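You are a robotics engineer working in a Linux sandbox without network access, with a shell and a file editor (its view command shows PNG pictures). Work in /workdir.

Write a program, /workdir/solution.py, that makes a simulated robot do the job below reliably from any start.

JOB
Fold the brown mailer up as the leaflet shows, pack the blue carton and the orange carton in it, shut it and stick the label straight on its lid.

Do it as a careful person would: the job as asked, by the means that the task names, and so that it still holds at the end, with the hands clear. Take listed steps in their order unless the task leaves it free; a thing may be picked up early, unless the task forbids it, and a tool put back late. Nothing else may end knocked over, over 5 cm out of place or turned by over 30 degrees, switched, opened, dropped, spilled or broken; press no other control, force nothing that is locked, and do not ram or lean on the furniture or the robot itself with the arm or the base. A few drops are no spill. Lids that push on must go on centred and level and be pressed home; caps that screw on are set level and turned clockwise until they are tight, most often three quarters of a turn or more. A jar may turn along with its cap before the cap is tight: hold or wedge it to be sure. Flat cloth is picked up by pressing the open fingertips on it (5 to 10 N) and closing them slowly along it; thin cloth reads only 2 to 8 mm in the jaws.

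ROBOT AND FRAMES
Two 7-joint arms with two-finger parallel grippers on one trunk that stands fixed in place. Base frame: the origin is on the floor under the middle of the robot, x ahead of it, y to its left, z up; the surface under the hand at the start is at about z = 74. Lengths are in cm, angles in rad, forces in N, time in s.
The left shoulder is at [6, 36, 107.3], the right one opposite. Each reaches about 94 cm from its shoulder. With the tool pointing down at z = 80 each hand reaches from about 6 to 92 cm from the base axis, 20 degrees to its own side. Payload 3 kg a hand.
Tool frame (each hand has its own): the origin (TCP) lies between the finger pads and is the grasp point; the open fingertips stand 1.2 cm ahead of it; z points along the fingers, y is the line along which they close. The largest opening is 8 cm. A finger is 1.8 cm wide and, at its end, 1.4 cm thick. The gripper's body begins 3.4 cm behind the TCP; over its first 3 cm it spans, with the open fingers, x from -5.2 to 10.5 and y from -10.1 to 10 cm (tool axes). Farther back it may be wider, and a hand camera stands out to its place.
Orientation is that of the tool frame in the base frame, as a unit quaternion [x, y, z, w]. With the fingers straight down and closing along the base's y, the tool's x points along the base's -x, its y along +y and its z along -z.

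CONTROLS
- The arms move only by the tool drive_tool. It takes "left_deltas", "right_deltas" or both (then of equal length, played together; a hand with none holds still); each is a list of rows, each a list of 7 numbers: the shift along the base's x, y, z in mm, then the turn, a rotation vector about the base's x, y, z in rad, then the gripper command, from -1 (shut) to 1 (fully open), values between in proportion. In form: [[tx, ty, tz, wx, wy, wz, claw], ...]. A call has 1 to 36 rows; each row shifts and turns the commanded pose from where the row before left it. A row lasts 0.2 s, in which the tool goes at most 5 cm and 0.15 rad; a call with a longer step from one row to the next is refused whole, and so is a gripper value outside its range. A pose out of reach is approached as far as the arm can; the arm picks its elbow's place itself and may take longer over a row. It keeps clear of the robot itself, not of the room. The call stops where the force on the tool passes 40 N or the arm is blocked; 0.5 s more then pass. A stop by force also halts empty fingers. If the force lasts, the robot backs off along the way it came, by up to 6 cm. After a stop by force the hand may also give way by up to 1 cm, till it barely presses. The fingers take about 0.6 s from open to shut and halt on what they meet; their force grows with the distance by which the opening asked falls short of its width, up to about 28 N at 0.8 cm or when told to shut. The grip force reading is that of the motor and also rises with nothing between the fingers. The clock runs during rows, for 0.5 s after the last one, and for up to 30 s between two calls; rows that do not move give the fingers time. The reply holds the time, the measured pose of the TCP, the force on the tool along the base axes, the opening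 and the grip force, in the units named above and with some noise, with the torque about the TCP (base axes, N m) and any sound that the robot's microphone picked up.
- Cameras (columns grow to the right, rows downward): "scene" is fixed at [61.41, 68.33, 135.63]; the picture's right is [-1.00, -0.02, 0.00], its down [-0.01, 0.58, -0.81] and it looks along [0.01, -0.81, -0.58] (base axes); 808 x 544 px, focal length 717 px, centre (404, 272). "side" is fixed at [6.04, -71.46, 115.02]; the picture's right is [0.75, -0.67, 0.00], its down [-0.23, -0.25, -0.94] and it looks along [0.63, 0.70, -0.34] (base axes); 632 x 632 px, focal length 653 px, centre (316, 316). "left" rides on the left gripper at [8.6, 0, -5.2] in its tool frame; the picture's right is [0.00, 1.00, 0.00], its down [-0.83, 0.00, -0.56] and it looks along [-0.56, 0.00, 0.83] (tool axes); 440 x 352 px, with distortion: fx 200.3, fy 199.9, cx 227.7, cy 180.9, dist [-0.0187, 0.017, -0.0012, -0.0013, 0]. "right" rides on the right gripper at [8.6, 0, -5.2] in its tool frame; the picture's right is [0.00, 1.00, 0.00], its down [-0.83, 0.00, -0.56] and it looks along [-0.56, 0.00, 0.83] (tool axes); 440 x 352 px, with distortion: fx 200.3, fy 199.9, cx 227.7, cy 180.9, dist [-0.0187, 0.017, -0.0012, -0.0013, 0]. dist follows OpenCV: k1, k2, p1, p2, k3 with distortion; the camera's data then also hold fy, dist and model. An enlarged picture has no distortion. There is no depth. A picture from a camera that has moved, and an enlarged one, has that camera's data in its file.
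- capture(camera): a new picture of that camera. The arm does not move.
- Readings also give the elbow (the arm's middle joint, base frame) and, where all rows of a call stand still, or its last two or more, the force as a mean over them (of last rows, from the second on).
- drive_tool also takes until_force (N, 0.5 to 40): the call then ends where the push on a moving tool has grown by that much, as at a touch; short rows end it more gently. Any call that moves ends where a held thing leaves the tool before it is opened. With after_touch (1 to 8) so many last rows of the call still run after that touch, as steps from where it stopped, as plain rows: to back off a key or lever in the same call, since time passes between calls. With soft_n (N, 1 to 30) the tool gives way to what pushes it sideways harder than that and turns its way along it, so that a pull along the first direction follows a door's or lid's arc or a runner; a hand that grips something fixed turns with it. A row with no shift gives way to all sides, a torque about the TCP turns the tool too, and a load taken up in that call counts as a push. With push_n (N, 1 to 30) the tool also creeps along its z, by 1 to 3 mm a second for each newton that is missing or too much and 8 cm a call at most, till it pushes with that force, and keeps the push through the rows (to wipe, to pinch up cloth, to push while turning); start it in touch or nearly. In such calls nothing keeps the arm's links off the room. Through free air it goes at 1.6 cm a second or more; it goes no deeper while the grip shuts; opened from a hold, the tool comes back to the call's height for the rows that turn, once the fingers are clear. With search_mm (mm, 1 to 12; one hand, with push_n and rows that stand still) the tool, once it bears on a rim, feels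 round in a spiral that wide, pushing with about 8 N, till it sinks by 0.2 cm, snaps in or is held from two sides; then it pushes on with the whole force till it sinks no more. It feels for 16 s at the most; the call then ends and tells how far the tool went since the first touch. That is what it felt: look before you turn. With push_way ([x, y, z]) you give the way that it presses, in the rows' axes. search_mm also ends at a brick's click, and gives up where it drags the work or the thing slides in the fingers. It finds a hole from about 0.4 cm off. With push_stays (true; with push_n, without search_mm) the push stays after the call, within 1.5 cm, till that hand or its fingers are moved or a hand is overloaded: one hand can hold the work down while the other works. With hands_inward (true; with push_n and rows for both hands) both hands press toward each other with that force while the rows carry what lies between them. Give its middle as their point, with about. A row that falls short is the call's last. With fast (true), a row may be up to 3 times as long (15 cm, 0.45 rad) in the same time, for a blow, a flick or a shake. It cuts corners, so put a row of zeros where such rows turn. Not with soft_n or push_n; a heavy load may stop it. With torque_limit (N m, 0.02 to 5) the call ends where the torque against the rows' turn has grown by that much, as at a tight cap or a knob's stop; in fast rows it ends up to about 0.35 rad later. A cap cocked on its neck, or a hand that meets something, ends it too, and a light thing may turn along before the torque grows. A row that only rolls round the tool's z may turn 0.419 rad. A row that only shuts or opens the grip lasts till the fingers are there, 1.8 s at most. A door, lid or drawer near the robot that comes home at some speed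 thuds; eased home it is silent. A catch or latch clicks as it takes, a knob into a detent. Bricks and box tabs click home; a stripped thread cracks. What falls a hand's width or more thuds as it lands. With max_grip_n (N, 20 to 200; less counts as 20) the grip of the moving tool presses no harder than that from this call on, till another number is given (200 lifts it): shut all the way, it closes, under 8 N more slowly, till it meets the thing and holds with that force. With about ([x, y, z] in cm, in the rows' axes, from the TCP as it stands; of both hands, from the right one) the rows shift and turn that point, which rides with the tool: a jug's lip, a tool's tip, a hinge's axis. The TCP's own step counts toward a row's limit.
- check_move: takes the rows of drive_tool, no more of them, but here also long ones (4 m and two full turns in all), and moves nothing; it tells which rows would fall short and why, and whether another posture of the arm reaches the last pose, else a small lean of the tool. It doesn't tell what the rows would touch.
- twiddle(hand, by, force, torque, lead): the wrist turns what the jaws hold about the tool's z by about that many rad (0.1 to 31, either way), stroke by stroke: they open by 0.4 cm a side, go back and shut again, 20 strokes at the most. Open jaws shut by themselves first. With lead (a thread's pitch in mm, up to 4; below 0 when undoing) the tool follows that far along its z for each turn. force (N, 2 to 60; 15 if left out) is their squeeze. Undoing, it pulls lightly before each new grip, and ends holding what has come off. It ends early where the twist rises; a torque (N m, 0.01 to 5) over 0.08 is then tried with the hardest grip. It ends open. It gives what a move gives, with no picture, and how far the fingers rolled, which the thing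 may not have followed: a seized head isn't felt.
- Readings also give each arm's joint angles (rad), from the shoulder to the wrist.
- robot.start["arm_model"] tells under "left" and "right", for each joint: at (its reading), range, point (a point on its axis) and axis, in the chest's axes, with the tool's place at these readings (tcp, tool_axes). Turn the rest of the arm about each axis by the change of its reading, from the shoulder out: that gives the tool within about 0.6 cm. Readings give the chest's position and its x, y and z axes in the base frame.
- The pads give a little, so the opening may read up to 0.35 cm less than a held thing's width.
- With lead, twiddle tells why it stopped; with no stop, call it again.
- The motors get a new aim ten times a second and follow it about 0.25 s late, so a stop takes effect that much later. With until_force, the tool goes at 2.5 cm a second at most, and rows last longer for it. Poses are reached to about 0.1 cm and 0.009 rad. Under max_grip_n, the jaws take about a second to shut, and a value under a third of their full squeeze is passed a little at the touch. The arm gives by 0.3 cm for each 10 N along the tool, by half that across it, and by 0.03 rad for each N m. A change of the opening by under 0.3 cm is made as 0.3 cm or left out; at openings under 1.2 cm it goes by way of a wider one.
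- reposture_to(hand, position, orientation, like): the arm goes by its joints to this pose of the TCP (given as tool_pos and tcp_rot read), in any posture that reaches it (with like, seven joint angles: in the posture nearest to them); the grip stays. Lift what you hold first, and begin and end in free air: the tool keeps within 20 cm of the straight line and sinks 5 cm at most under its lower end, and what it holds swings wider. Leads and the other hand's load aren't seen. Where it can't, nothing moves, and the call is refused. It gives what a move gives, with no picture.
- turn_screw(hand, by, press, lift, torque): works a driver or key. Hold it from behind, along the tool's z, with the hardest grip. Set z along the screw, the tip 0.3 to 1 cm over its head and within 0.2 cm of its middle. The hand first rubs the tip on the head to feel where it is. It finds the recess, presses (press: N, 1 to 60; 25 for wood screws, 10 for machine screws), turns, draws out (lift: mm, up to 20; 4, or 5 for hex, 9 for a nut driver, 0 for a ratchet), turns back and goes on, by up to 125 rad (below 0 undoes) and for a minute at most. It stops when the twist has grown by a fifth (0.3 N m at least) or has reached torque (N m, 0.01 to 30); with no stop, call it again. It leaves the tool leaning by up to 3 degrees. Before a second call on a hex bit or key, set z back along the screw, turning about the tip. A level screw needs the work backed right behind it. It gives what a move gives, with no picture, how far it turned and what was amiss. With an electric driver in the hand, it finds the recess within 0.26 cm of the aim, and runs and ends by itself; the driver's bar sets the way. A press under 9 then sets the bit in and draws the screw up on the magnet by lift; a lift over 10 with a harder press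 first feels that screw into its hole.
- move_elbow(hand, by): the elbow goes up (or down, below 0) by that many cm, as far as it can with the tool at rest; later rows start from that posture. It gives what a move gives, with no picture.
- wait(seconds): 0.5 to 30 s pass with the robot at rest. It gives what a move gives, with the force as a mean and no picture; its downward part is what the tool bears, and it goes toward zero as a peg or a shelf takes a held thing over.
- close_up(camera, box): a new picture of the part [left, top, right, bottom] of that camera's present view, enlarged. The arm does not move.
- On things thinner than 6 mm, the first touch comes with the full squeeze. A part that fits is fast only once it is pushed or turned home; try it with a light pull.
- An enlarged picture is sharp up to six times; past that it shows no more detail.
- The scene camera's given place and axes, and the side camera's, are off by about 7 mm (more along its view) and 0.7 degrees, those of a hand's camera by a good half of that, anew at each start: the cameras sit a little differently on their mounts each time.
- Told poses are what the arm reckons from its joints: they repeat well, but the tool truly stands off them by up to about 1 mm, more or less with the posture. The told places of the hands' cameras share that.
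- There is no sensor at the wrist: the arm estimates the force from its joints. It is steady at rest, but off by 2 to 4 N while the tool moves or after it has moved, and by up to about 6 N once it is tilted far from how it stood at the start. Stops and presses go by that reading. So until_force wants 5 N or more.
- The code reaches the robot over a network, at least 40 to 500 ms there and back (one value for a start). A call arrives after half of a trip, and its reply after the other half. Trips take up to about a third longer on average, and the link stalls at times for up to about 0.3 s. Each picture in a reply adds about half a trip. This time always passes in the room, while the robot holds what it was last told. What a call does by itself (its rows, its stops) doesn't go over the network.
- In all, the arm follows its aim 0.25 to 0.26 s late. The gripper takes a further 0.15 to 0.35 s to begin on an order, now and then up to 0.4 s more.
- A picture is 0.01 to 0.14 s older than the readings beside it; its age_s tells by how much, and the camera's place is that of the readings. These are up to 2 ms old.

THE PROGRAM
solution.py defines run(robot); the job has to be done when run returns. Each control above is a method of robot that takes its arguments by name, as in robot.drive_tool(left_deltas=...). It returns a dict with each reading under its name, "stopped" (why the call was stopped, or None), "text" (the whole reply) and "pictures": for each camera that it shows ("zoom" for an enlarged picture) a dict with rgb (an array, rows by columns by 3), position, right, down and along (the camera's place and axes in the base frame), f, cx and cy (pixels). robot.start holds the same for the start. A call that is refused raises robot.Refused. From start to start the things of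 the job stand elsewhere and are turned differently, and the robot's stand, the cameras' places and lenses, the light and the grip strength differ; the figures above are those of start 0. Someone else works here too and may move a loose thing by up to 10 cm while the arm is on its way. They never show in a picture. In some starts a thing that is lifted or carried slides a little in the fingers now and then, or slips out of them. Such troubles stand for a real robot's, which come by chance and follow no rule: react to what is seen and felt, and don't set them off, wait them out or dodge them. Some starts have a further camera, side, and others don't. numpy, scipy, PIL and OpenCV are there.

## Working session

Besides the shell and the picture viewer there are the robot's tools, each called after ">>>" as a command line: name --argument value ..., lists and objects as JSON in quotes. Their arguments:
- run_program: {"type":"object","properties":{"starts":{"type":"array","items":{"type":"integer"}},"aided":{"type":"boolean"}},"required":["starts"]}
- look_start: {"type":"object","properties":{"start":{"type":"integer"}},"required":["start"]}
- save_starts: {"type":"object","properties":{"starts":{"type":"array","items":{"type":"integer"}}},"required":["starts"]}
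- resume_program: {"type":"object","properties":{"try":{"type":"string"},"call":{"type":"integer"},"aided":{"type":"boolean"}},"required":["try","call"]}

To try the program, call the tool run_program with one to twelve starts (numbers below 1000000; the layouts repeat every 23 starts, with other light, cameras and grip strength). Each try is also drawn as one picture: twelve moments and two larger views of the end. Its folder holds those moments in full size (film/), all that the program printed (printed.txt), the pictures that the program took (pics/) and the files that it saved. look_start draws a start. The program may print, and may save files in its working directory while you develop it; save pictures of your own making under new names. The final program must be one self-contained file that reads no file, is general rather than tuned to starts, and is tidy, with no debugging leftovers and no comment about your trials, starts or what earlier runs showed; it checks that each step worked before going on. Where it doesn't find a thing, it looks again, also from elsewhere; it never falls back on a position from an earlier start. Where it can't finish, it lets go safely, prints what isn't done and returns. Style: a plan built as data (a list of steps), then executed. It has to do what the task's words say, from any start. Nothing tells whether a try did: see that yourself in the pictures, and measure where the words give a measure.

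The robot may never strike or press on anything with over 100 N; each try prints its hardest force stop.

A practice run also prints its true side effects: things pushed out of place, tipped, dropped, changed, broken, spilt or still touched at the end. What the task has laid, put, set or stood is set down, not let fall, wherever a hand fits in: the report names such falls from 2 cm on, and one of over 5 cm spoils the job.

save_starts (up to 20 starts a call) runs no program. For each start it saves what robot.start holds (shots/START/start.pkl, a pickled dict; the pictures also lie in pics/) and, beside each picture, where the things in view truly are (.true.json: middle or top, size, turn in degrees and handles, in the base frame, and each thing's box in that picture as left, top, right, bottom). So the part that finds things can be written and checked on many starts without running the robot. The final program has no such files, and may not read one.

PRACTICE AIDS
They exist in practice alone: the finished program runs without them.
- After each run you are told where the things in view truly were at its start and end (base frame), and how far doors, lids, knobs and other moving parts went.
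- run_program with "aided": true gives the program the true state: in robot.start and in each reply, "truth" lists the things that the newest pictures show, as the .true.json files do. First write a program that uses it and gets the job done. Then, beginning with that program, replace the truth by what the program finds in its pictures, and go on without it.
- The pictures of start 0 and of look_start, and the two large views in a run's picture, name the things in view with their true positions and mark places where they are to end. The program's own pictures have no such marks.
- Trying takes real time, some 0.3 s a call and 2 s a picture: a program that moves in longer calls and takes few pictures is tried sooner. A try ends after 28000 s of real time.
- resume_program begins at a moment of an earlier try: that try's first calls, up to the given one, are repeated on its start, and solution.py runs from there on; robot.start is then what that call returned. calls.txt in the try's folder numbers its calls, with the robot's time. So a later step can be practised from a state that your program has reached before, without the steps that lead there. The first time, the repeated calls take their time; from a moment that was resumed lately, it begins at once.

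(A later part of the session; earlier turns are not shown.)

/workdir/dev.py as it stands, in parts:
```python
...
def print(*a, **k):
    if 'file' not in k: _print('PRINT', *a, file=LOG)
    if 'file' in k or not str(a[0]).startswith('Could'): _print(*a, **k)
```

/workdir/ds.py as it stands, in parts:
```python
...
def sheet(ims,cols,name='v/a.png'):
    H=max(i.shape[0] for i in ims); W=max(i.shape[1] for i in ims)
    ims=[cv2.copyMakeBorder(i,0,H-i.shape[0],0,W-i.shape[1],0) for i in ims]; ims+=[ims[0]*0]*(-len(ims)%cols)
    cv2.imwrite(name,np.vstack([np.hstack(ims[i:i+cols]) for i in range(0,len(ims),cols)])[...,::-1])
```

>>> run_program --starts '[290,289,280,285,291,292,293,294]' --aided true

```text
start 290: the program crashed; ended at 21 s after 16 calls; force stops 0; side effects: none; picture: runs/089_start290/film.png
truly, at the start (base frame, cm): brown mailer middle [66.9, 2.6, 74.1], turned 152.0 degrees; blue carton middle [72.2, -27.0, 75.1], turned -17.0 degrees; brown mailer inside top [66.7, 2.2, 74.3], turned 152.0 degrees; orange carton middle [56.8, -29.2, 75.1], turned -69.0 degrees; label middle [68.5, 27.0, 81.5], turned -58.0 degrees; brown mailer right front ear middle [61.0, 14.7, 74.1], turned to -0.0 degrees (shut 90.0, open 0.0); brown mailer right wall top middle [54.1, 9.4, 74.1], turned to 0.0 degrees (shut 90.0, open 0.0); brown mailer right outer wall middle [56.7, 8.0, 74.1], turned to -0.0 degrees (shut 90.0, open 0.0); brown mailer right inner wall middle [51.5, 10.8, 74.1], turned to 0.0 degrees (shut 90.0, open 0.0); brown mailer front wall middle [70.6, 9.7, 74.1], turned to 0.0 degrees (shut 90.0, open 0.0); brown mailer right back ear middle [53.6, 0.7, 74.1], turned to 0.0 degrees (shut 90.0, open 0.0);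 label feeder middle [72.3, 29.5, 77.7], turned -58.0 degrees; brown mailer back wall middle [63.1, -4.5, 74.1], turned to -0.0 degrees (shut 90.0, open 0.0); brown mailer tuck flap middle [55.8, -18.1, 74.1], turned to -0.0 degrees (shut 90.0, open 0.0); brown mailer right lid wing middle [50.8, -7.1, 74.1], turned to 0.0 degrees (shut 90.0, open 0.0); brown mailer left front ear middle [80.2, 4.5, 74.1], turned to -0.0 degrees (shut 90.0, open 0.0)
truly, at the end (base frame, cm): brown mailer middle [66.9, 2.6, 74.1], turned 152.0 degrees; blue carton middle [72.2, -27.0, 75.1], turned -17.0 degrees; brown mailer inside top [66.7, 2.2, 74.3], turned 152.0 degrees; orange carton middle [56.8, -29.2, 75.1], turned -69.0 degrees; label middle [68.5, 27.0, 81.5], turned -58.0 degrees; label feeder middle [72.3, 29.5, 77.7], turned -58.0 degrees; brown mailer left front ear middle [80.2, 4.5, 74.1], turned to -0.0 degrees (shut 90.0, open 0.0); brown mailer front wall middle [70.6, 9.7, 74.1], turned to 0.0 degrees (shut 90.0, open 0.0); brown mailer left outer wall middle [77.0, -2.8, 74.1], turned to -0.0 degrees (shut 90.0, open 0.0); brown mailer right front ear middle [61.0, 14.7, 74.1], turned to -0.0 degrees (shut 90.0, open 0.0); brown mailer left wall top middle [79.6, -4.2, 74.1], turned to 0.0 degrees (shut 90.0, open 0.0); brown mailer left inner wall middle [82.2, -5.6, 74.1], turned to 0.0 degrees (shut 90.0, open 0.0); brown mailer left back ear middle [72.7, -9.5, 74.1], turned to 0.0 degrees (shut 90.0, open 0.0); brown mailer back wall middle [63.1, -4.5, 74.1], turned to -0.0 degrees (shut 90.0, open 0.0); brown mailer right outer wall middle [56.7, 8.0, 74.1], turned to -0.0 degrees (shut 90.0, open 0.0); brown mailer right wall top middle [54.1, 9.4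, 74.1], turned to 0.0 degrees (shut 90.0, open 0.0)
truly, parts that move: brown mailer right front ear turns from 90 (shut) to 0 (open) degrees: -0 at the start, -0 to -0 on the way, -0 at the end; brown mailer right wall top turns from 90 (shut) to 0 (open) degrees: 0 at the start, 0 to 0 on the way, 0 at the end; brown mailer right outer wall turns from 90 (shut) to 0 (open) degrees: -0 at the start, -0 to -0 on the way, -0 at the end; brown mailer right inner wall turns from 90 (shut) to 0 (open) degrees: 0 at the start, 0 to 0 on the way, 0 at the end; brown mailer front wall turns from 90 (shut) to 0 (open) degrees: 0 at the start, 0 to 0 on the way, 0 at the end; brown mailer right back ear turns from 90 (shut) to 0 (open) degrees: 0 at the start, 0 to 0 on the way, 0 at the end; brown mailer back wall turns from 90 (shut) to 0 (open) degrees: -0 at the start, -0 to -0 on the way, -0 at the end; brown mailer tuck flap turns from 90 (shut) to 0 (open) degrees: -0 at the start, -0 to -0 on the way, -0 at the end
Traceback (most recent call last):
  File "solution.py", line 1897, in run
    arms.move({'right': [L.pose(Pose(vec(19, -3, 1), stance(90, out=42), 8)).level(98), L.pose(Pose(vec(19, -3, -0.5), stance(90, out=42), 8))]})
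    ~~~~~~~~~^^^^^^^^^^^^^^^^^^^^^^^^^^^^^^^^^^^^^^^^^^^^^^^^^^^^^^^^^^^^^^^^^^^^^^^^^^^^^^^^^^^^^^^^^^^^^^^^^^^^^^^^^^^^^^^^^^^^^^^^^^^^^^^^^^^^
  File "solution.py", line 627, in move
    raise Trouble(stop)
<run_path>.Trouble: a pose is out of reach

start 289: the program ran to its end; ended at 31 s after 32 calls; force stops 0; side effects: pk label is still touched; picture: runs/089_start289/film.png
truly, at the start (base frame, cm): brown mailer middle [66.5, -10.1, 74.1], turned 118.0 degrees; blue carton middle [54.3, -37.9, 75.1], turned -155.0 degrees; brown mailer inside top [66.2, -10.3, 74.3], turned 118.0 degrees; orange carton middle [70.1, -41.9, 75.1], turned 57.0 degrees; label middle [71.5, 21.4, 81.5], turned -89.0 degrees; brown mailer left lid wing middle [57.0, -26.2, 74.1], turned to 0.0 degrees (shut 90.0, open 0.0); brown mailer right inner wall middle [58.2, 5.2, 74.1], turned to 0.0 degrees (shut 90.0, open 0.0); brown mailer tuck flap middle [45.9, -21.3, 74.1], turned to -0.0 degrees (shut 90.0, open 0.0); brown mailer right wall top middle [59.6, 2.6, 74.1], turned to 0.0 degrees (shut 90.0, open 0.0); brown mailer right outer wall middle [61.0, 0.0, 74.1], turned to -0.0 degrees (shut 90.0, open 0.0); brown mailer right back ear middle [54.4, -4.3, 74.1], turned to 0.0 degrees (shut 90.0, open 0.0); brown mailer lid middle [52.5, -17.7, 74.1], turned to -0.0 degrees (shut 90.0, open 0.0); brown mailer left back ear middle [64.7, -23.4, 74.1], turned to 0.0 degrees (shut 90.0, open 0.0); brown mailer right front ear middle [68.3, 3.2, 74.1], turned to -0.0 degrees (shut 90.0, open 0.0); brown mailer right lid wing middle [47.8, -9.3, 74.1], turned to 0.0 degrees (shut 90.0, open 0.0); label feeder middle [76.0, 21.5, 77.7], turned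 -89.0 degrees
truly, at the end (base frame, cm): brown mailer middle [66.5, -10.1, 74.1], turned 118.0 degrees; blue carton middle [54.3, -37.9, 75.1], turned -155.0 degrees; brown mailer inside top [66.2, -10.3, 74.3], turned 118.0 degrees; orange carton middle [70.1, -41.9, 75.1], turned 57.0 degrees; label middle [67.1, 21.4, 89.6], turned -89.0 degrees; brown mailer right front ear middle [68.3, 3.2, 74.1], turned to -0.0 degrees (shut 90.0, open 0.0); brown mailer right outer wall middle [61.0, 0.0, 74.1], turned to -0.0 degrees (shut 90.0, open 0.0); brown mailer right wall top middle [59.6, 2.6, 74.1], turned to 0.0 degrees (shut 90.0, open 0.0); brown mailer front wall middle [73.6, -6.3, 74.1], turned to 0.0 degrees (shut 90.0, open 0.0); brown mailer right inner wall middle [58.2, 5.2, 74.1], turned to 0.0 degrees (shut 90.0, open 0.0); brown mailer right back ear middle [54.4, -4.3, 74.1], turned to 0.0 degrees (shut 90.0, open 0.0); label feeder middle [76.0, 21.5, 77.7], turned -89.0 degrees; brown mailer back wall middle [59.4, -14.0, 74.1], turned to -0.0 degrees (shut 90.0, open 0.0); brown mailer left front ear middle [78.6, -15.9, 74.1], turned to -0.0 degrees (shut 90.0, open 0.0); brown mailer left outer wall middle [72.0, -20.2, 74.1], turned to -0.0 degrees (shut 90.0, open 0.0); brown mailer right lid wing middle [47.8, -9.3, 74.1], turned to 0.0 degrees (shut 90.0, open 0.0)
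truly, parts that move: brown mailer left lid wing turns from 90 (shut) to 0 (open) degrees: 0 at the start, 0 to 0 on the way, 0 at the end; brown mailer right inner wall turns from 90 (shut) to 0 (open) degrees: 0 at the start, 0 to 0 on the way, 0 at the end; brown mailer tuck flap turns from 90 (shut) to 0 (open) degrees: -0 at the start, -0 to -0 on the way, -0 at the end; brown mailer right wall top turns from 90 (shut) to 0 (open) degrees: 0 at the start, 0 to 0 on the way, 0 at the end; brown mailer right outer wall turns from 90 (shut) to 0 (open) degrees: -0 at the start, -0 to -0 on the way, -0 at the end; brown mailer right back ear turns from 90 (shut) to 0 (open) degrees: 0 at the start, 0 to 0 on the way, 0 at the end; brown mailer lid turns from 90 (shut) to 0 (open) degrees: -0 at the start, -0 to -0 on the way, -0 at the end; brown mailer left back ear turns from 90 (shut) to 0 (open) degrees: 0 at the start, 0 to 0 on the way, 0 at the end

start 280: the program crashed; ended at 19 s after 16 calls; force stops 0; side effects: none; picture: runs/089_start280/film.png
truly, at the start (base frame, cm): brown mailer middle [63.9, -4.0, 74.1], turned 173.0 degrees; blue carton middle [71.9, -36.9, 75.1], turned -72.0 degrees; brown mailer inside top [63.8, -4.4, 74.3], turned 173.0 degrees; orange carton middle [55.6, -39.4, 75.1], turned -176.0 degrees; label middle [74.3, 19.5, 81.5], turned -61.0 degrees; brown mailer right lid wing middle [52.4, -18.8, 74.1], turned to 0.0 degrees (shut 90.0, open 0.0); brown mailer tuck flap middle [61.0, -27.3, 74.1], turned to -0.0 degrees (shut 90.0, open 0.0); brown mailer lid middle [61.9, -19.9, 74.1], turned to -0.0 degrees (shut 90.0, open 0.0); brown mailer right back ear middle [52.1, -10.6, 74.1], turned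 to 0.0 degrees (shut 90.0, open 0.0); brown mailer front wall middle [64.8, 3.9, 74.1], turned to 0.0 degrees (shut 90.0, open 0.0); label feeder middle [78.3, 21.7, 77.7], turned -61.0 degrees; brown mailer right front ear middle [54.1, 5.1, 74.1], turned to -0.0 degrees (shut 90.0, open 0.0); brown mailer left front ear middle [75.6, 2.5, 74.1], turned to -0.0 degrees (shut 90.0, open 0.0); brown mailer back wall middle [62.9, -12.0, 74.1], turned to -0.0 degrees (shut 90.0, open 0.0); brown mailer left lid wing middle [71.4, -21.1, 74.1], turned to 0.0 degrees (shut 90.0, open 0.0); brown mailer right outer wall middle [52.4, -2.6, 74.1], turned to -0.0 degrees (shut 90.0, open 0.0)
truly, at the end (base frame, cm): brown mailer middle [63.9, -4.0, 74.1], turned 173.0 degrees; blue carton middle [71.9, -36.9, 75.1], turned -72.0 degrees; brown mailer inside top [63.8, -4.4, 74.3], turned 173.0 degrees; orange carton middle [55.6, -39.4, 75.1], turned -176.0 degrees; label middle [74.3, 19.5, 81.5], turned -61.0 degrees; label feeder middle [78.3, 21.7, 77.7], turned -61.0 degrees; brown mailer left wall top middle [78.2, -5.8, 74.1], turned to 0.0 degrees (shut 90.0, open 0.0); brown mailer left outer wall middle [75.3, -5.4, 74.1], turned to -0.0 degrees (shut 90.0, open 0.0); brown mailer left inner wall middle [81.1, -6.2, 74.1], turned to 0.0 degrees (shut 90.0, open 0.0); brown mailer left front ear middle [75.6, 2.5, 74.1], turned to -0.0 degrees (shut 90.0, open 0.0); brown mailer left back ear middle [73.7, -13.2, 74.1], turned to 0.0 degrees (shut 90.0, open 0.0); leaflet middle [98.2, -10.8, 87.3], turned -89.0 degrees; brown mailer front wall middle [64.8, 3.9, 74.1], turned to 0.0 degrees (shut 90.0, open 0.0); brown mailer back wall middle [62.9, -12.0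, 74.1], turned to -0.0 degrees (shut 90.0, open 0.0); brown mailer left lid wing middle [71.4, -21.1, 74.1], turned to 0.0 degrees (shut 90.0, open 0.0); brown mailer right front ear middle [54.1, 5.1, 74.1], turned to -0.0 degrees (shut 90.0, open 0.0)
truly, parts that move: brown mailer right lid wing turns from 90 (shut) to 0 (open) degrees: 0 at the start, 0 to 0 on the way, 0 at the end; brown mailer tuck flap turns from 90 (shut) to 0 (open) degrees: -0 at the start, -0 to -0 on the way, -0 at the end; brown mailer lid turns from 90 (shut) to 0 (open) degrees: -0 at the start, -0 to -0 on the way, -0 at the end; brown mailer right back ear turns from 90 (shut) to 0 (open) degrees: 0 at the start, 0 to 0 on the way, 0 at the end; brown mailer front wall turns from 90 (shut) to 0 (open) degrees: 0 at the start, 0 to 0 on the way, 0 at the end; brown mailer right front ear turns from 90 (shut) to 0 (open) degrees: -0 at the start, -0 to -0 on the way, -0 at the end; brown mailer left front ear turns from 90 (shut) to 0 (open) degrees: -0 at the start, -0 to -0 on the way, -0 at the end; brown mailer back wall turns from 90 (shut) to 0 (open) degrees: -0 at the start, -0 to -0 on the way, -0 at the end
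Traceback (most recent call last):
  File "solution.py", line 1897, in run
    arms.move({'right': [L.pose(Pose(vec(19, -3, 1), stance(90, out=42), 8)).level(98), L.pose(Pose(vec(19, -3, -0.5), stance(90, out=42), 8))]})
    ~~~~~~~~~^^^^^^^^^^^^^^^^^^^^^^^^^^^^^^^^^^^^^^^^^^^^^^^^^^^^^^^^^^^^^^^^^^^^^^^^^^^^^^^^^^^^^^^^^^^^^^^^^^^^^^^^^^^^^^^^^^^^^^^^^^^^^^^^^^^^
  File "solution.py", line 627, in move
    raise Trouble(stop)
<run_path>.Trouble: a pose is out of reach

start 285: the program ran to its end; ended at 32 s after 32 calls; force stops 0; side effects: pk label is still touched; picture: runs/089_start285/film.png
truly, at the start (base frame, cm): brown mailer middle [67.0, -21.6, 74.1], turned 40.0 degrees; blue carton middle [61.9, -47.2, 75.1], turned -39.0 degrees; brown mailer inside top [66.7, -21.3, 74.3], turned 40.0 degrees; orange carton middle [77.8, -40.6, 75.1], turned 12.0 degrees; label middle [69.1, 9.8, 81.5], turned -121.0 degrees; brown mailer tuck flap middle [52.0, -3.5, 74.1], turned to -0.0 degrees (shut 90.0, open 0.0); brown mailer left inner wall middle [53.6, -32.7, 74.1], turned to 0.0 degrees (shut 90.0, open 0.0); brown mailer right lid wing middle [64.1, -3.1, 74.1], turned to 0.0 degrees (shut 90.0, open 0.0); brown mailer lid middle [56.8, -9.3, 74.1], turned to -0.0 degrees (shut 90.0, open 0.0); brown mailer left wall top middle [55.8, -30.9, 74.1], turned to 0.0 degrees (shut 90.0, open 0.0); label feeder middle [73.0, 7.5, 77.7], turned -121.0 degrees; brown mailer left front ear middle [63.7, -34.6, 74.1], turned to -0.0 degrees (shut 90.0, open 0.0); brown mailer left lid wing middle [49.3, -15.4, 74.1], turned to 0.0 degrees (shut 90.0, open 0.0); brown mailer left outer wall middle [58.1, -29.0, 74.1], turned to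 -0.0 degrees (shut 90.0, open 0.0); brown mailer back wall middle [61.8, -15.4, 74.1], turned to -0.0 degrees (shut 90.0, open 0.0); brown mailer right back ear middle [70.3, -8.6, 74.1], turned to 0.0 degrees (shut 90.0, open 0.0)
truly, at the end (base frame, cm): brown mailer middle [67.0, -21.6, 74.1], turned 40.0 degrees; blue carton middle [61.9, -47.2, 75.1], turned -39.0 degrees; brown mailer inside top [66.7, -21.3, 74.3], turned 40.0 degrees; orange carton middle [77.8, -40.6, 75.1], turned 12.0 degrees; label middle [65.6, 11.9, 88.6], turned -122.0 degrees; brown mailer lid middle [56.8, -9.3, 74.1], turned to -0.0 degrees (shut 90.0, open 0.0); brown mailer tuck flap middle [52.0, -3.5, 74.1], turned to -0.0 degrees (shut 90.0, open 0.0); brown mailer right lid wing middle [64.1, -3.1, 74.1], turned to 0.0 degrees (shut 90.0, open 0.0); brown mailer back wall middle [61.8, -15.4, 74.1], turned to -0.0 degrees (shut 90.0, open 0.0); brown mailer left lid wing middle [49.3, -15.4, 74.1], turned to 0.0 degrees (shut 90.0, open 0.0); brown mailer right back ear middle [70.3, -8.6, 74.1], turned to 0.0 degrees (shut 90.0, open 0.0); label feeder middle [73.0, 7.5, 77.7], turned -121.0 degrees; brown mailer left back ear middle [53.6, -22.4, 74.1], turned to 0.0 degrees (shut 90.0, open 0.0); brown mailer right outer wall middle [75.8, -14.3, 74.1], turned to -0.0 degrees (shut 90.0, open 0.0); brown mailer right wall top middle [78.1, -12.4, 74.1], turned to 0.0 degrees (shut 90.0, open 0.0); brown mailer left outer wall middle [58.1, -29.0, 74.1], turned to -0.0 degrees (shut 90.0, open 0.0)
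truly, parts that move: brown mailer tuck flap turns from 90 (shut) to 0 (open) degrees: -0 at the start, -0 to -0 on the way, -0 at the end; brown mailer left inner wall turns from 90 (shut) to 0 (open) degrees: 0 at the start, 0 to 0 on the way, 0 at the end; brown mailer right lid wing turns from 90 (shut) to 0 (open) degrees: 0 at the start, 0 to 0 on the way, 0 at the end; brown mailer lid turns from 90 (shut) to 0 (open) degrees: -0 at the start, -0 to -0 on the way, -0 at the end; brown mailer left wall top turns from 90 (shut) to 0 (open) degrees: 0 at the start, 0 to 0 on the way, 0 at the end; brown mailer left front ear turns from 90 (shut) to 0 (open) degrees: -0 at the start, -0 to -0 on the way, -0 at the end; brown mailer left lid wing turns from 90 (shut) to 0 (open) degrees: 0 at the start, 0 to 0 on the way, 0 at the end; brown mailer left outer wall turns from 90 (shut) to 0 (open) degrees: -0 at the start, -0 to -0 on the way, -0 at the end

start 291: the program ran to its end; ended at 34 s after 32 calls; force stops 0; side effects: pk label is still touched; picture: runs/089_start291/film.png
truly, at the start (base frame, cm): brown mailer middle [61.4, 11.4, 74.1], turned -163.0 degrees; blue carton middle [48.6, -24.6, 75.1], turned 69.0 degrees; brown mailer inside top [61.5, 11.1, 74.3], turned -163.0 degrees; orange carton middle [60.5, -28.7, 75.1], turned 91.0 degrees; label middle [51.9, 32.8, 81.5], turned -68.0 degrees; label feeder middle [56.2, 34.5, 77.7], turned -68.0 degrees; brown mailer right front ear middle [48.7, 15.8, 74.1], turned to -0.0 degrees (shut 90.0, open 0.0); brown mailer right lid wing middle [57.0, -6.8, 74.1], turned to 0.0 degrees (shut 90.0, open 0.0); brown mailer front wall middle [59.0, 19.1, 74.1], turned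 to 0.0 degrees (shut 90.0, open 0.0); brown mailer tuck flap middle [68.4, -11.0, 74.1], turned to -0.0 degrees (shut 90.0, open 0.0); brown mailer right outer wall middle [50.5, 8.0, 74.1], turned to -0.0 degrees (shut 90.0, open 0.0); brown mailer right wall top middle [47.6, 7.1, 74.1], turned to 0.0 degrees (shut 90.0, open 0.0); brown mailer lid middle [66.2, -3.8, 74.1], turned to -0.0 degrees (shut 90.0, open 0.0); brown mailer right inner wall middle [44.8, 6.2, 74.1], turned to 0.0 degrees (shut 90.0, open 0.0); brown mailer right back ear middle [53.4, 0.6, 74.1], turned to 0.0 degrees (shut 90.0, open 0.0); brown mailer left front ear middle [69.4, 22.2, 74.1], turned to -0.0 degrees (shut 90.0, open 0.0)
truly, at the end (base frame, cm): brown mailer middle [61.4, 11.4, 74.1], turned -163.0 degrees; blue carton middle [48.6, -24.6, 75.1], turned 69.0 degrees; brown mailer inside top [61.5, 11.1, 74.3], turned -163.0 degrees; orange carton middle [60.5, -28.7, 75.1], turned 91.0 degrees; label middle [48.3, 31.3, 89.0], turned -68.0 degrees; brown mailer front wall middle [59.0, 19.1, 74.1], turned to 0.0 degrees (shut 90.0, open 0.0); brown mailer right front ear middle [48.7, 15.8, 74.1], turned to -0.0 degrees (shut 90.0, open 0.0); brown mailer right outer wall middle [50.5, 8.0, 74.1], turned to -0.0 degrees (shut 90.0, open 0.0); brown mailer right wall top middle [47.6, 7.1, 74.1], turned to 0.0 degrees (shut 90.0, open 0.0); brown mailer back wall middle [63.8, 3.7, 74.1], turned to -0.0 degrees (shut 90.0, open 0.0); brown mailer right back ear middle [53.4, 0.6, 74.1], turned to 0.0 degrees (shut 90.0, open 0.0); brown mailer right inner wall middle [44.8, 6.2, 74.1], turned to 0.0 degrees (shut 90.0, open 0.0); brown mailer left front ear middle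 [69.4, 22.2, 74.1], turned to -0.0 degrees (shut 90.0, open 0.0); brown mailer left outer wall middle [72.4, 14.9, 74.1], turned to -0.0 degrees (shut 90.0, open 0.0); label feeder middle [56.2, 34.5, 77.7], turned -68.0 degrees; brown mailer left wall top middle [75.3, 15.8, 74.1], turned to 0.0 degrees (shut 90.0, open 0.0)
truly, parts that move: brown mailer right front ear turns from 90 (shut) to 0 (open) degrees: -0 at the start, -0 to -0 on the way, -0 at the end; brown mailer right lid wing turns from 90 (shut) to 0 (open) degrees: 0 at the start, 0 to 0 on the way, 0 at the end; brown mailer front wall turns from 90 (shut) to 0 (open) degrees: 0 at the start, 0 to 0 on the way, 0 at the end; brown mailer tuck flap turns from 90 (shut) to 0 (open) degrees: -0 at the start, -0 to -0 on the way, -0 at the end; brown mailer right outer wall turns from 90 (shut) to 0 (open) degrees: -0 at the start, -0 to -0 on the way, -0 at the end; brown mailer right wall top turns from 90 (shut) to 0 (open) degrees: 0 at the start, 0 to 0 on the way, 0 at the end; brown mailer lid turns from 90 (shut) to 0 (open) degrees: -0 at the start, -0 to -0 on the way, -0 at the end; brown mailer right inner wall turns from 90 (shut) to 0 (open) degrees: 0 at the start, 0 to 0 on the way, 0 at the end

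start 292: the program ran to its end; ended at 31 s after 32 calls; force stops 0; side effects: pk label is still touched; picture: runs/089_start292/film.png
truly, at the start (base frame, cm): brown mailer middle [60.3, -10.8, 74.1], turned 34.0 degrees; blue carton middle [71.2, -26.8, 75.1], turned -76.0 degrees; brown mailer inside top [60.1, -10.5, 74.3], turned 34.0 degrees; orange carton middle [52.9, -33.4, 75.1], turned -158.0 degrees; label middle [50.4, 23.8, 81.5], turned -70.0 degrees; brown mailer left front ear middle [55.8, -23.5, 74.1], turned to -0.0 degrees (shut 90.0, open 0.0); label feeder middle [54.7, 25.4, 77.7], turned -70.0 degrees; brown mailer right lid wing middle [59.3, 7.8, 74.1], turned to 0.0 degrees (shut 90.0, open 0.0); brown mailer left inner wall middle [45.9, -20.6, 74.1], turned to 0.0 degrees (shut 90.0, open 0.0); brown mailer left wall top middle [48.3, -19.0, 74.1], turned to 0.0 degrees (shut 90.0, open 0.0); brown mailer left outer wall middle [50.8, -17.3, 74.1], turned to -0.0 degrees (shut 90.0, open 0.0); brown mailer lid middle [51.4, 2.4, 74.1], turned to -0.0 degrees (shut 90.0, open 0.0); brown mailer tuck flap middle [47.2, 8.6, 74.1], turned to -0.0 degrees (shut 90.0, open 0.0); brown mailer right back ear middle [64.8, 1.8, 74.1], turned to 0.0 degrees (shut 90.0, open 0.0); brown mailer front wall middle [64.8, -17.5, 74.1], turned to 0.0 degrees (shut 90.0, open 0.0); brown mailer back wall middle [55.8, -4.2, 74.1], turned to -0.0 degrees (shut 90.0, open 0.0)
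truly, at the end (base frame, cm): brown mailer middle [60.3, -10.8, 74.1], turned 34.0 degrees; blue carton middle [71.2, -26.8, 75.1], turned -76.0 degrees; brown mailer inside top [60.1, -10.5, 74.3], turned 34.0 degrees; orange carton middle [52.9, -33.4, 75.1], turned -158.0 degrees; label middle [46.2, 22.2, 89.4], turned -69.0 degrees; brown mailer lid middle [51.4, 2.4, 74.1], turned to -0.0 degrees (shut 90.0, open 0.0); brown mailer right lid wing middle [59.3, 7.8, 74.1], turned to 0.0 degrees (shut 90.0, open 0.0); brown mailer tuck flap middle [47.2, 8.6, 74.1], turned to -0.0 degrees (shut 90.0, open 0.0); brown mailer back wall middle [55.8, -4.2, 74.1], turned to -0.0 degrees (shut 90.0, open 0.0); brown mailer right back ear middle [64.8, 1.8, 74.1], turned to 0.0 degrees (shut 90.0, open 0.0); brown mailer left lid wing middle [43.3, -2.9, 74.1], turned to 0.0 degrees (shut 90.0, open 0.0); label feeder middle [54.7, 25.4, 77.7], turned -70.0 degrees; brown mailer left back ear middle [46.9, -10.4, 74.1], turned to 0.0 degrees (shut 90.0, open 0.0); brown mailer right outer wall middle [69.8, -4.4, 74.1], turned to -0.0 degrees (shut 90.0, open 0.0); brown mailer right wall top middle [72.3, -2.7, 74.1], turned to 0.0 degrees (shut 90.0, open 0.0); brown mailer right inner wall middle [74.7, -1.1, 74.1], turned to 0.0 degrees (shut 90.0, open 0.0)
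truly, parts that move: brown mailer left front ear turns from 90 (shut) to 0 (open) degrees: -0 at the start, -0 to -0 on the way, -0 at the end; brown mailer right lid wing turns from 90 (shut) to 0 (open) degrees: 0 at the start, 0 to 0 on the way, 0 at the end; brown mailer left inner wall turns from 90 (shut) to 0 (open) degrees: 0 at the start, 0 to 0 on the way, 0 at the end; brown mailer left wall top turns from 90 (shut) to 0 (open) degrees: 0 at the start, 0 to 0 on the way, 0 at the end; brown mailer left outer wall turns from 90 (shut) to 0 (open) degrees: -0 at the start, -0 to -0 on the way, -0 at the end; brown mailer lid turns from 90 (shut) to 0 (open) degrees: -0 at the start, -0 to -0 on the way, -0 at the end; brown mailer tuck flap turns from 90 (shut) to 0 (open) degrees: -0 at the start, -0 to -0 on the way, -0 at the end; brown mailer right back ear turns from 90 (shut) to 0 (open) degrees: 0 at the start, 0 to 0 on the way, 0 at the end

start 293: the program ran to its end; ended at 37 s after 32 calls; force stops 0; side effects: pk label is still touched; picture: runs/089_start293/film.png
truly, at the start (base frame, cm): brown mailer middle [66.9, 11.1, 74.1], turned -148.0 degrees; blue carton middle [58.9, -31.4, 75.1], turned -41.0 degrees; brown mailer inside top [67.2, 10.7, 74.3], turned -148.0 degrees; orange carton middle [59.4, -13.3, 75.1], turned 109.0 degrees; label middle [76.5, 32.0, 81.5], turned -88.0 degrees; brown mailer right front ear middle [53.6, 12.1, 74.1], turned to -0.0 degrees (shut 90.0, open 0.0); brown mailer front wall middle [62.7, 17.9, 74.1], turned to 0.0 degrees (shut 90.0, open 0.0); brown mailer right lid wing middle [67.2, -7.6, 74.1], turned to 0.0 degrees (shut 90.0, open 0.0); brown mailer right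 outer wall middle [57.2, 5.0, 74.1], turned to -0.0 degrees (shut 90.0, open 0.0); brown mailer right wall top middle [54.6, 3.5, 74.1], turned to 0.0 degrees (shut 90.0, open 0.0); brown mailer right inner wall middle [52.1, 1.9, 74.1], turned to 0.0 degrees (shut 90.0, open 0.0); brown mailer right back ear middle [61.9, -1.4, 74.1], turned to 0.0 degrees (shut 90.0, open 0.0); brown mailer tuck flap middle [79.3, -8.9, 74.1], turned to -0.0 degrees (shut 90.0, open 0.0); brown mailer lid middle [75.3, -2.5, 74.1], turned to -0.0 degrees (shut 90.0, open 0.0); brown mailer left front ear middle [72.0, 23.5, 74.1], turned to -0.0 degrees (shut 90.0, open 0.0); brown mailer back wall middle [71.2, 4.2, 74.1], turned to -0.0 degrees (shut 90.0, open 0.0)
truly, at the end (base frame, cm): brown mailer middle [66.9, 11.1, 74.1], turned -148.0 degrees; blue carton middle [58.9, -31.4, 75.1], turned -41.0 degrees; brown mailer inside top [67.2, 10.7, 74.3], turned -148.0 degrees; orange carton middle [59.4, -13.3, 75.1], turned 109.0 degrees; label middle [72.3, 31.8, 88.7], turned -89.0 degrees; brown mailer left outer wall middle [76.7, 17.1, 74.1], turned to -0.0 degrees (shut 90.0, open 0.0); brown mailer left back ear middle [80.3, 10.0, 74.1], turned to 0.0 degrees (shut 90.0, open 0.0); brown mailer left wall top middle [79.3, 18.7, 74.1], turned to 0.0 degrees (shut 90.0, open 0.0); brown mailer back wall middle [71.2, 4.2, 74.1], turned to -0.0 degrees (shut 90.0, open 0.0); brown mailer left inner wall middle [81.8, 20.2, 74.1], turned to 0.0 degrees (shut 90.0, open 0.0); brown mailer left front ear middle [72.0, 23.5, 74.1], turned to -0.0 degrees (shut 90.0, open 0.0); brown mailer front wall middle [62.7, 17.9, 74.1], turned to 0.0 degrees (shut 90.0, open 0.0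); brown mailer left lid wing middle [83.6, 2.5, 74.1], turned to 0.0 degrees (shut 90.0, open 0.0); brown mailer lid middle [75.3, -2.5, 74.1], turned to -0.0 degrees (shut 90.0, open 0.0); label feeder middle [80.9, 32.1, 77.7], turned -88.0 degrees; brown mailer right outer wall middle [57.2, 5.0, 74.1], turned to -0.0 degrees (shut 90.0, open 0.0)
truly, parts that move: brown mailer right front ear turns from 90 (shut) to 0 (open) degrees: -0 at the start, -0 to -0 on the way, -0 at the end; brown mailer front wall turns from 90 (shut) to 0 (open) degrees: 0 at the start, 0 to 0 on the way, 0 at the end; brown mailer right lid wing turns from 90 (shut) to 0 (open) degrees: 0 at the start, 0 to 0 on the way, 0 at the end; brown mailer right outer wall turns from 90 (shut) to 0 (open) degrees: -0 at the start, -0 to -0 on the way, -0 at the end; brown mailer right wall top turns from 90 (shut) to 0 (open) degrees: 0 at the start, 0 to 0 on the way, 0 at the end; brown mailer right inner wall turns from 90 (shut) to 0 (open) degrees: 0 at the start, 0 to 0 on the way, 0 at the end; brown mailer right back ear turns from 90 (shut) to 0 (open) degrees: 0 at the start, 0 to 0 on the way, 0 at the end; brown mailer tuck flap turns from 90 (shut) to 0 (open) degrees: -0 at the start, -0 to -0 on the way, -0 at the end

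start 294: the program crashed; ended at 18 s after 16 calls; force stops 0; side effects: none; picture: runs/089_start294/film.png
truly, at the start (base frame, cm): brown mailer middle [67.5, 5.0, 74.1], turned 158.0 degrees; blue carton middle [67.7, -26.9, 75.1], turned -151.0 degrees; brown mailer inside top [67.4, 4.6, 74.3], turned 158.0 degrees; orange carton middle [82.9, -19.1, 75.1], turned -167.0 degrees; label middle [87.8, 42.0, 81.5], turned -114.0 degrees; brown mailer tuck flap middle [58.7, -16.8, 74.1], turned to -0.0 degrees (shut 90.0, open 0.0); brown mailer right lid wing middle [52.6, -6.3, 74.1], turned to 0.0 degrees (shut 90.0, open 0.0); brown mailer lid middle [61.5, -9.8, 74.1], turned to -0.0 degrees (shut 90.0, open 0.0); brown mailer right back ear middle [54.5, 1.7, 74.1], turned to 0.0 degrees (shut 90.0, open 0.0); brown mailer back wall middle [64.5, -2.5, 74.1], turned to -0.0 degrees (shut 90.0, open 0.0); brown mailer left lid wing middle [70.4, -13.5, 74.1], turned to 0.0 degrees (shut 90.0, open 0.0); brown mailer right inner wall middle [51.4, 11.5, 74.1], turned to -0.0 degrees (shut 90.0, open 0.0); brown mailer left back ear middle [74.6, -6.4, 74.1], turned to 0.0 degrees (shut 90.0, open 0.0); brown mailer right outer wall middle [56.9, 9.3, 74.1], turned to -0.0 degrees (shut 90.0, open 0.0); brown mailer right front ear middle [60.5, 16.4, 74.1], turned to -0.0 degrees (shut 90.0, open 0.0); brown mailer right wall top middle [54.1, 10.4, 74.1], turned to -0.0 degrees (shut 90.0, open 0.0)
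truly, at the end (base frame, cm): brown mailer middle [67.5, 5.0, 74.1], turned 158.0 degrees; blue carton middle [67.7, -26.9, 75.1], turned -151.0 degrees; brown mailer inside top [67.4, 4.6, 74.3], turned 158.0 degrees; orange carton middle [82.9, -19.1, 75.1], turned -167.0 degrees; label middle [87.8, 42.0, 81.5], turned -114.0 degrees; label feeder middle [91.9, 40.1, 77.7], turned -114.0 degrees; brown mailer front wall middle [70.6, 12.4, 74.1], turned to 0.0 degrees (shut 90.0, open 0.0); brown mailer left front ear middle [80.6, 8.2, 74.1], turned to -0.0 degrees (shut 90.0, open 0.0); brown mailer right front ear middle [60.5, 16.4, 74.1], turned to -0.0 degrees (shut 90.0, open 0.0); brown mailer left outer wall middle [78.2, 0.6, 74.1], turned to -0.0 degrees (shut 90.0, open 0.0); brown mailer left wall top middle [81.0, -0.5, 74.1], turned to 0.0 degrees (shut 90.0, open 0.0); brown mailer right outer wall middle [56.9, 9.3, 74.1], turned to -0.0 degrees (shut 90.0, open 0.0); brown mailer left inner wall middle [83.7, -1.6, 74.1], turned to 0.0 degrees (shut 90.0, open 0.0); brown mailer right wall top middle [54.1, 10.4, 74.1], turned to -0.0 degrees (shut 90.0, open 0.0); brown mailer right inner wall middle [51.4, 11.5, 74.1], turned to -0.0 degrees (shut 90.0, open 0.0); brown mailer back wall middle [64.5, -2.5, 74.1], turned to -0.0 degrees (shut 90.0, open 0.0)
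truly, parts that move: brown mailer tuck flap turns from 90 (shut) to 0 (open) degrees: -0 at the start, -0 to -0 on the way, -0 at the end; brown mailer right lid wing turns from 90 (shut) to 0 (open) degrees: 0 at the start, 0 to 0 on the way, 0 at the end; brown mailer lid turns from 90 (shut) to 0 (open) degrees: -0 at the start, -0 to -0 on the way, -0 at the end; brown mailer right back ear turns from 90 (shut) to 0 (open) degrees: 0 at the start, 0 to 0 on the way, 0 at the end; brown mailer back wall turns from 90 (shut) to 0 (open) degrees: -0 at the start, -0 to -0 on the way, -0 at the end; brown mailer left lid wing turns from 90 (shut) to 0 (open) degrees: 0 at the start, 0 to 0 on the way, 0 at the end; brown mailer right inner wall turns from 90 (shut) to 0 (open) degrees: -0 at the start, -0 to -0 on the way, -0 at the end; brown mailer left back ear turns from 90 (shut) to 0 (open) degrees: 0 at the start, 0 to 0 on the way, 0 at the end
Traceback (most recent call last):
  File "solution.py", line 1897, in run
    arms.move({'right': [L.pose(Pose(vec(19, -3, 1), stance(90, out=42), 8)).level(98), L.pose(Pose(vec(19, -3, -0.5), stance(90, out=42), 8))]})
    ~~~~~~~~~^^^^^^^^^^^^^^^^^^^^^^^^^^^^^^^^^^^^^^^^^^^^^^^^^^^^^^^^^^^^^^^^^^^^^^^^^^^^^^^^^^^^^^^^^^^^^^^^^^^^^^^^^^^^^^^^^^^^^^^^^^^^^^^^^^^^
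  File "solution.py", line 627, in move
    raise Trouble(stop)
<run_path>.Trouble: a pose is out of reach
```

```bash
cd /workdir; python3 - <<'E'
import cv2,glob,numpy as np
fs=sorted(glob.glob('runs/089_*/sheet.png')); print(fs)
cv2.imwrite('v/a.png',np.vstack([cv2.imread(f) for f in fs]))
E
grep -h "OFF\|INHAND" runs/089_*/log.txt
```

```text
['runs/089_start285/sheet.png', 'runs/089_start289/sheet.png', 'runs/089_start291/sheet.png', 'runs/089_start292/sheet.png', 'runs/089_start293/sheet.png']
label err [0.07 0.03 0.  ] OFF -0.35
label err [ 0.11 -0.06  0.  ] OFF -0.15
INHAND [-0.1  -0.17  3.99] -122.0 59 0.0
label err [0.12 0.12 0.  ] OFF 0.25
INHAND [ 0.01 -0.17  2.79] -89.0 60 0.0
label err [0.17 0.11 0.  ] OFF 0.25
label err [0.   0.11 0.  ] OFF 0.05
INHAND [ 0.12 -0.12  3.64] -68.0 60 0.0
label err [0.1  0.11 0.  ] OFF 0.05
INHAND [-0.01 -0.12  3.  ] -69.0 60 0.0
label err [0.04 0.14 0.  ] OFF -0.15
INHAND [-0.02 -0.16  3.84] -89.0 60 0.0
label err [0.13 0.19 0.  ] OFF 0.05
```

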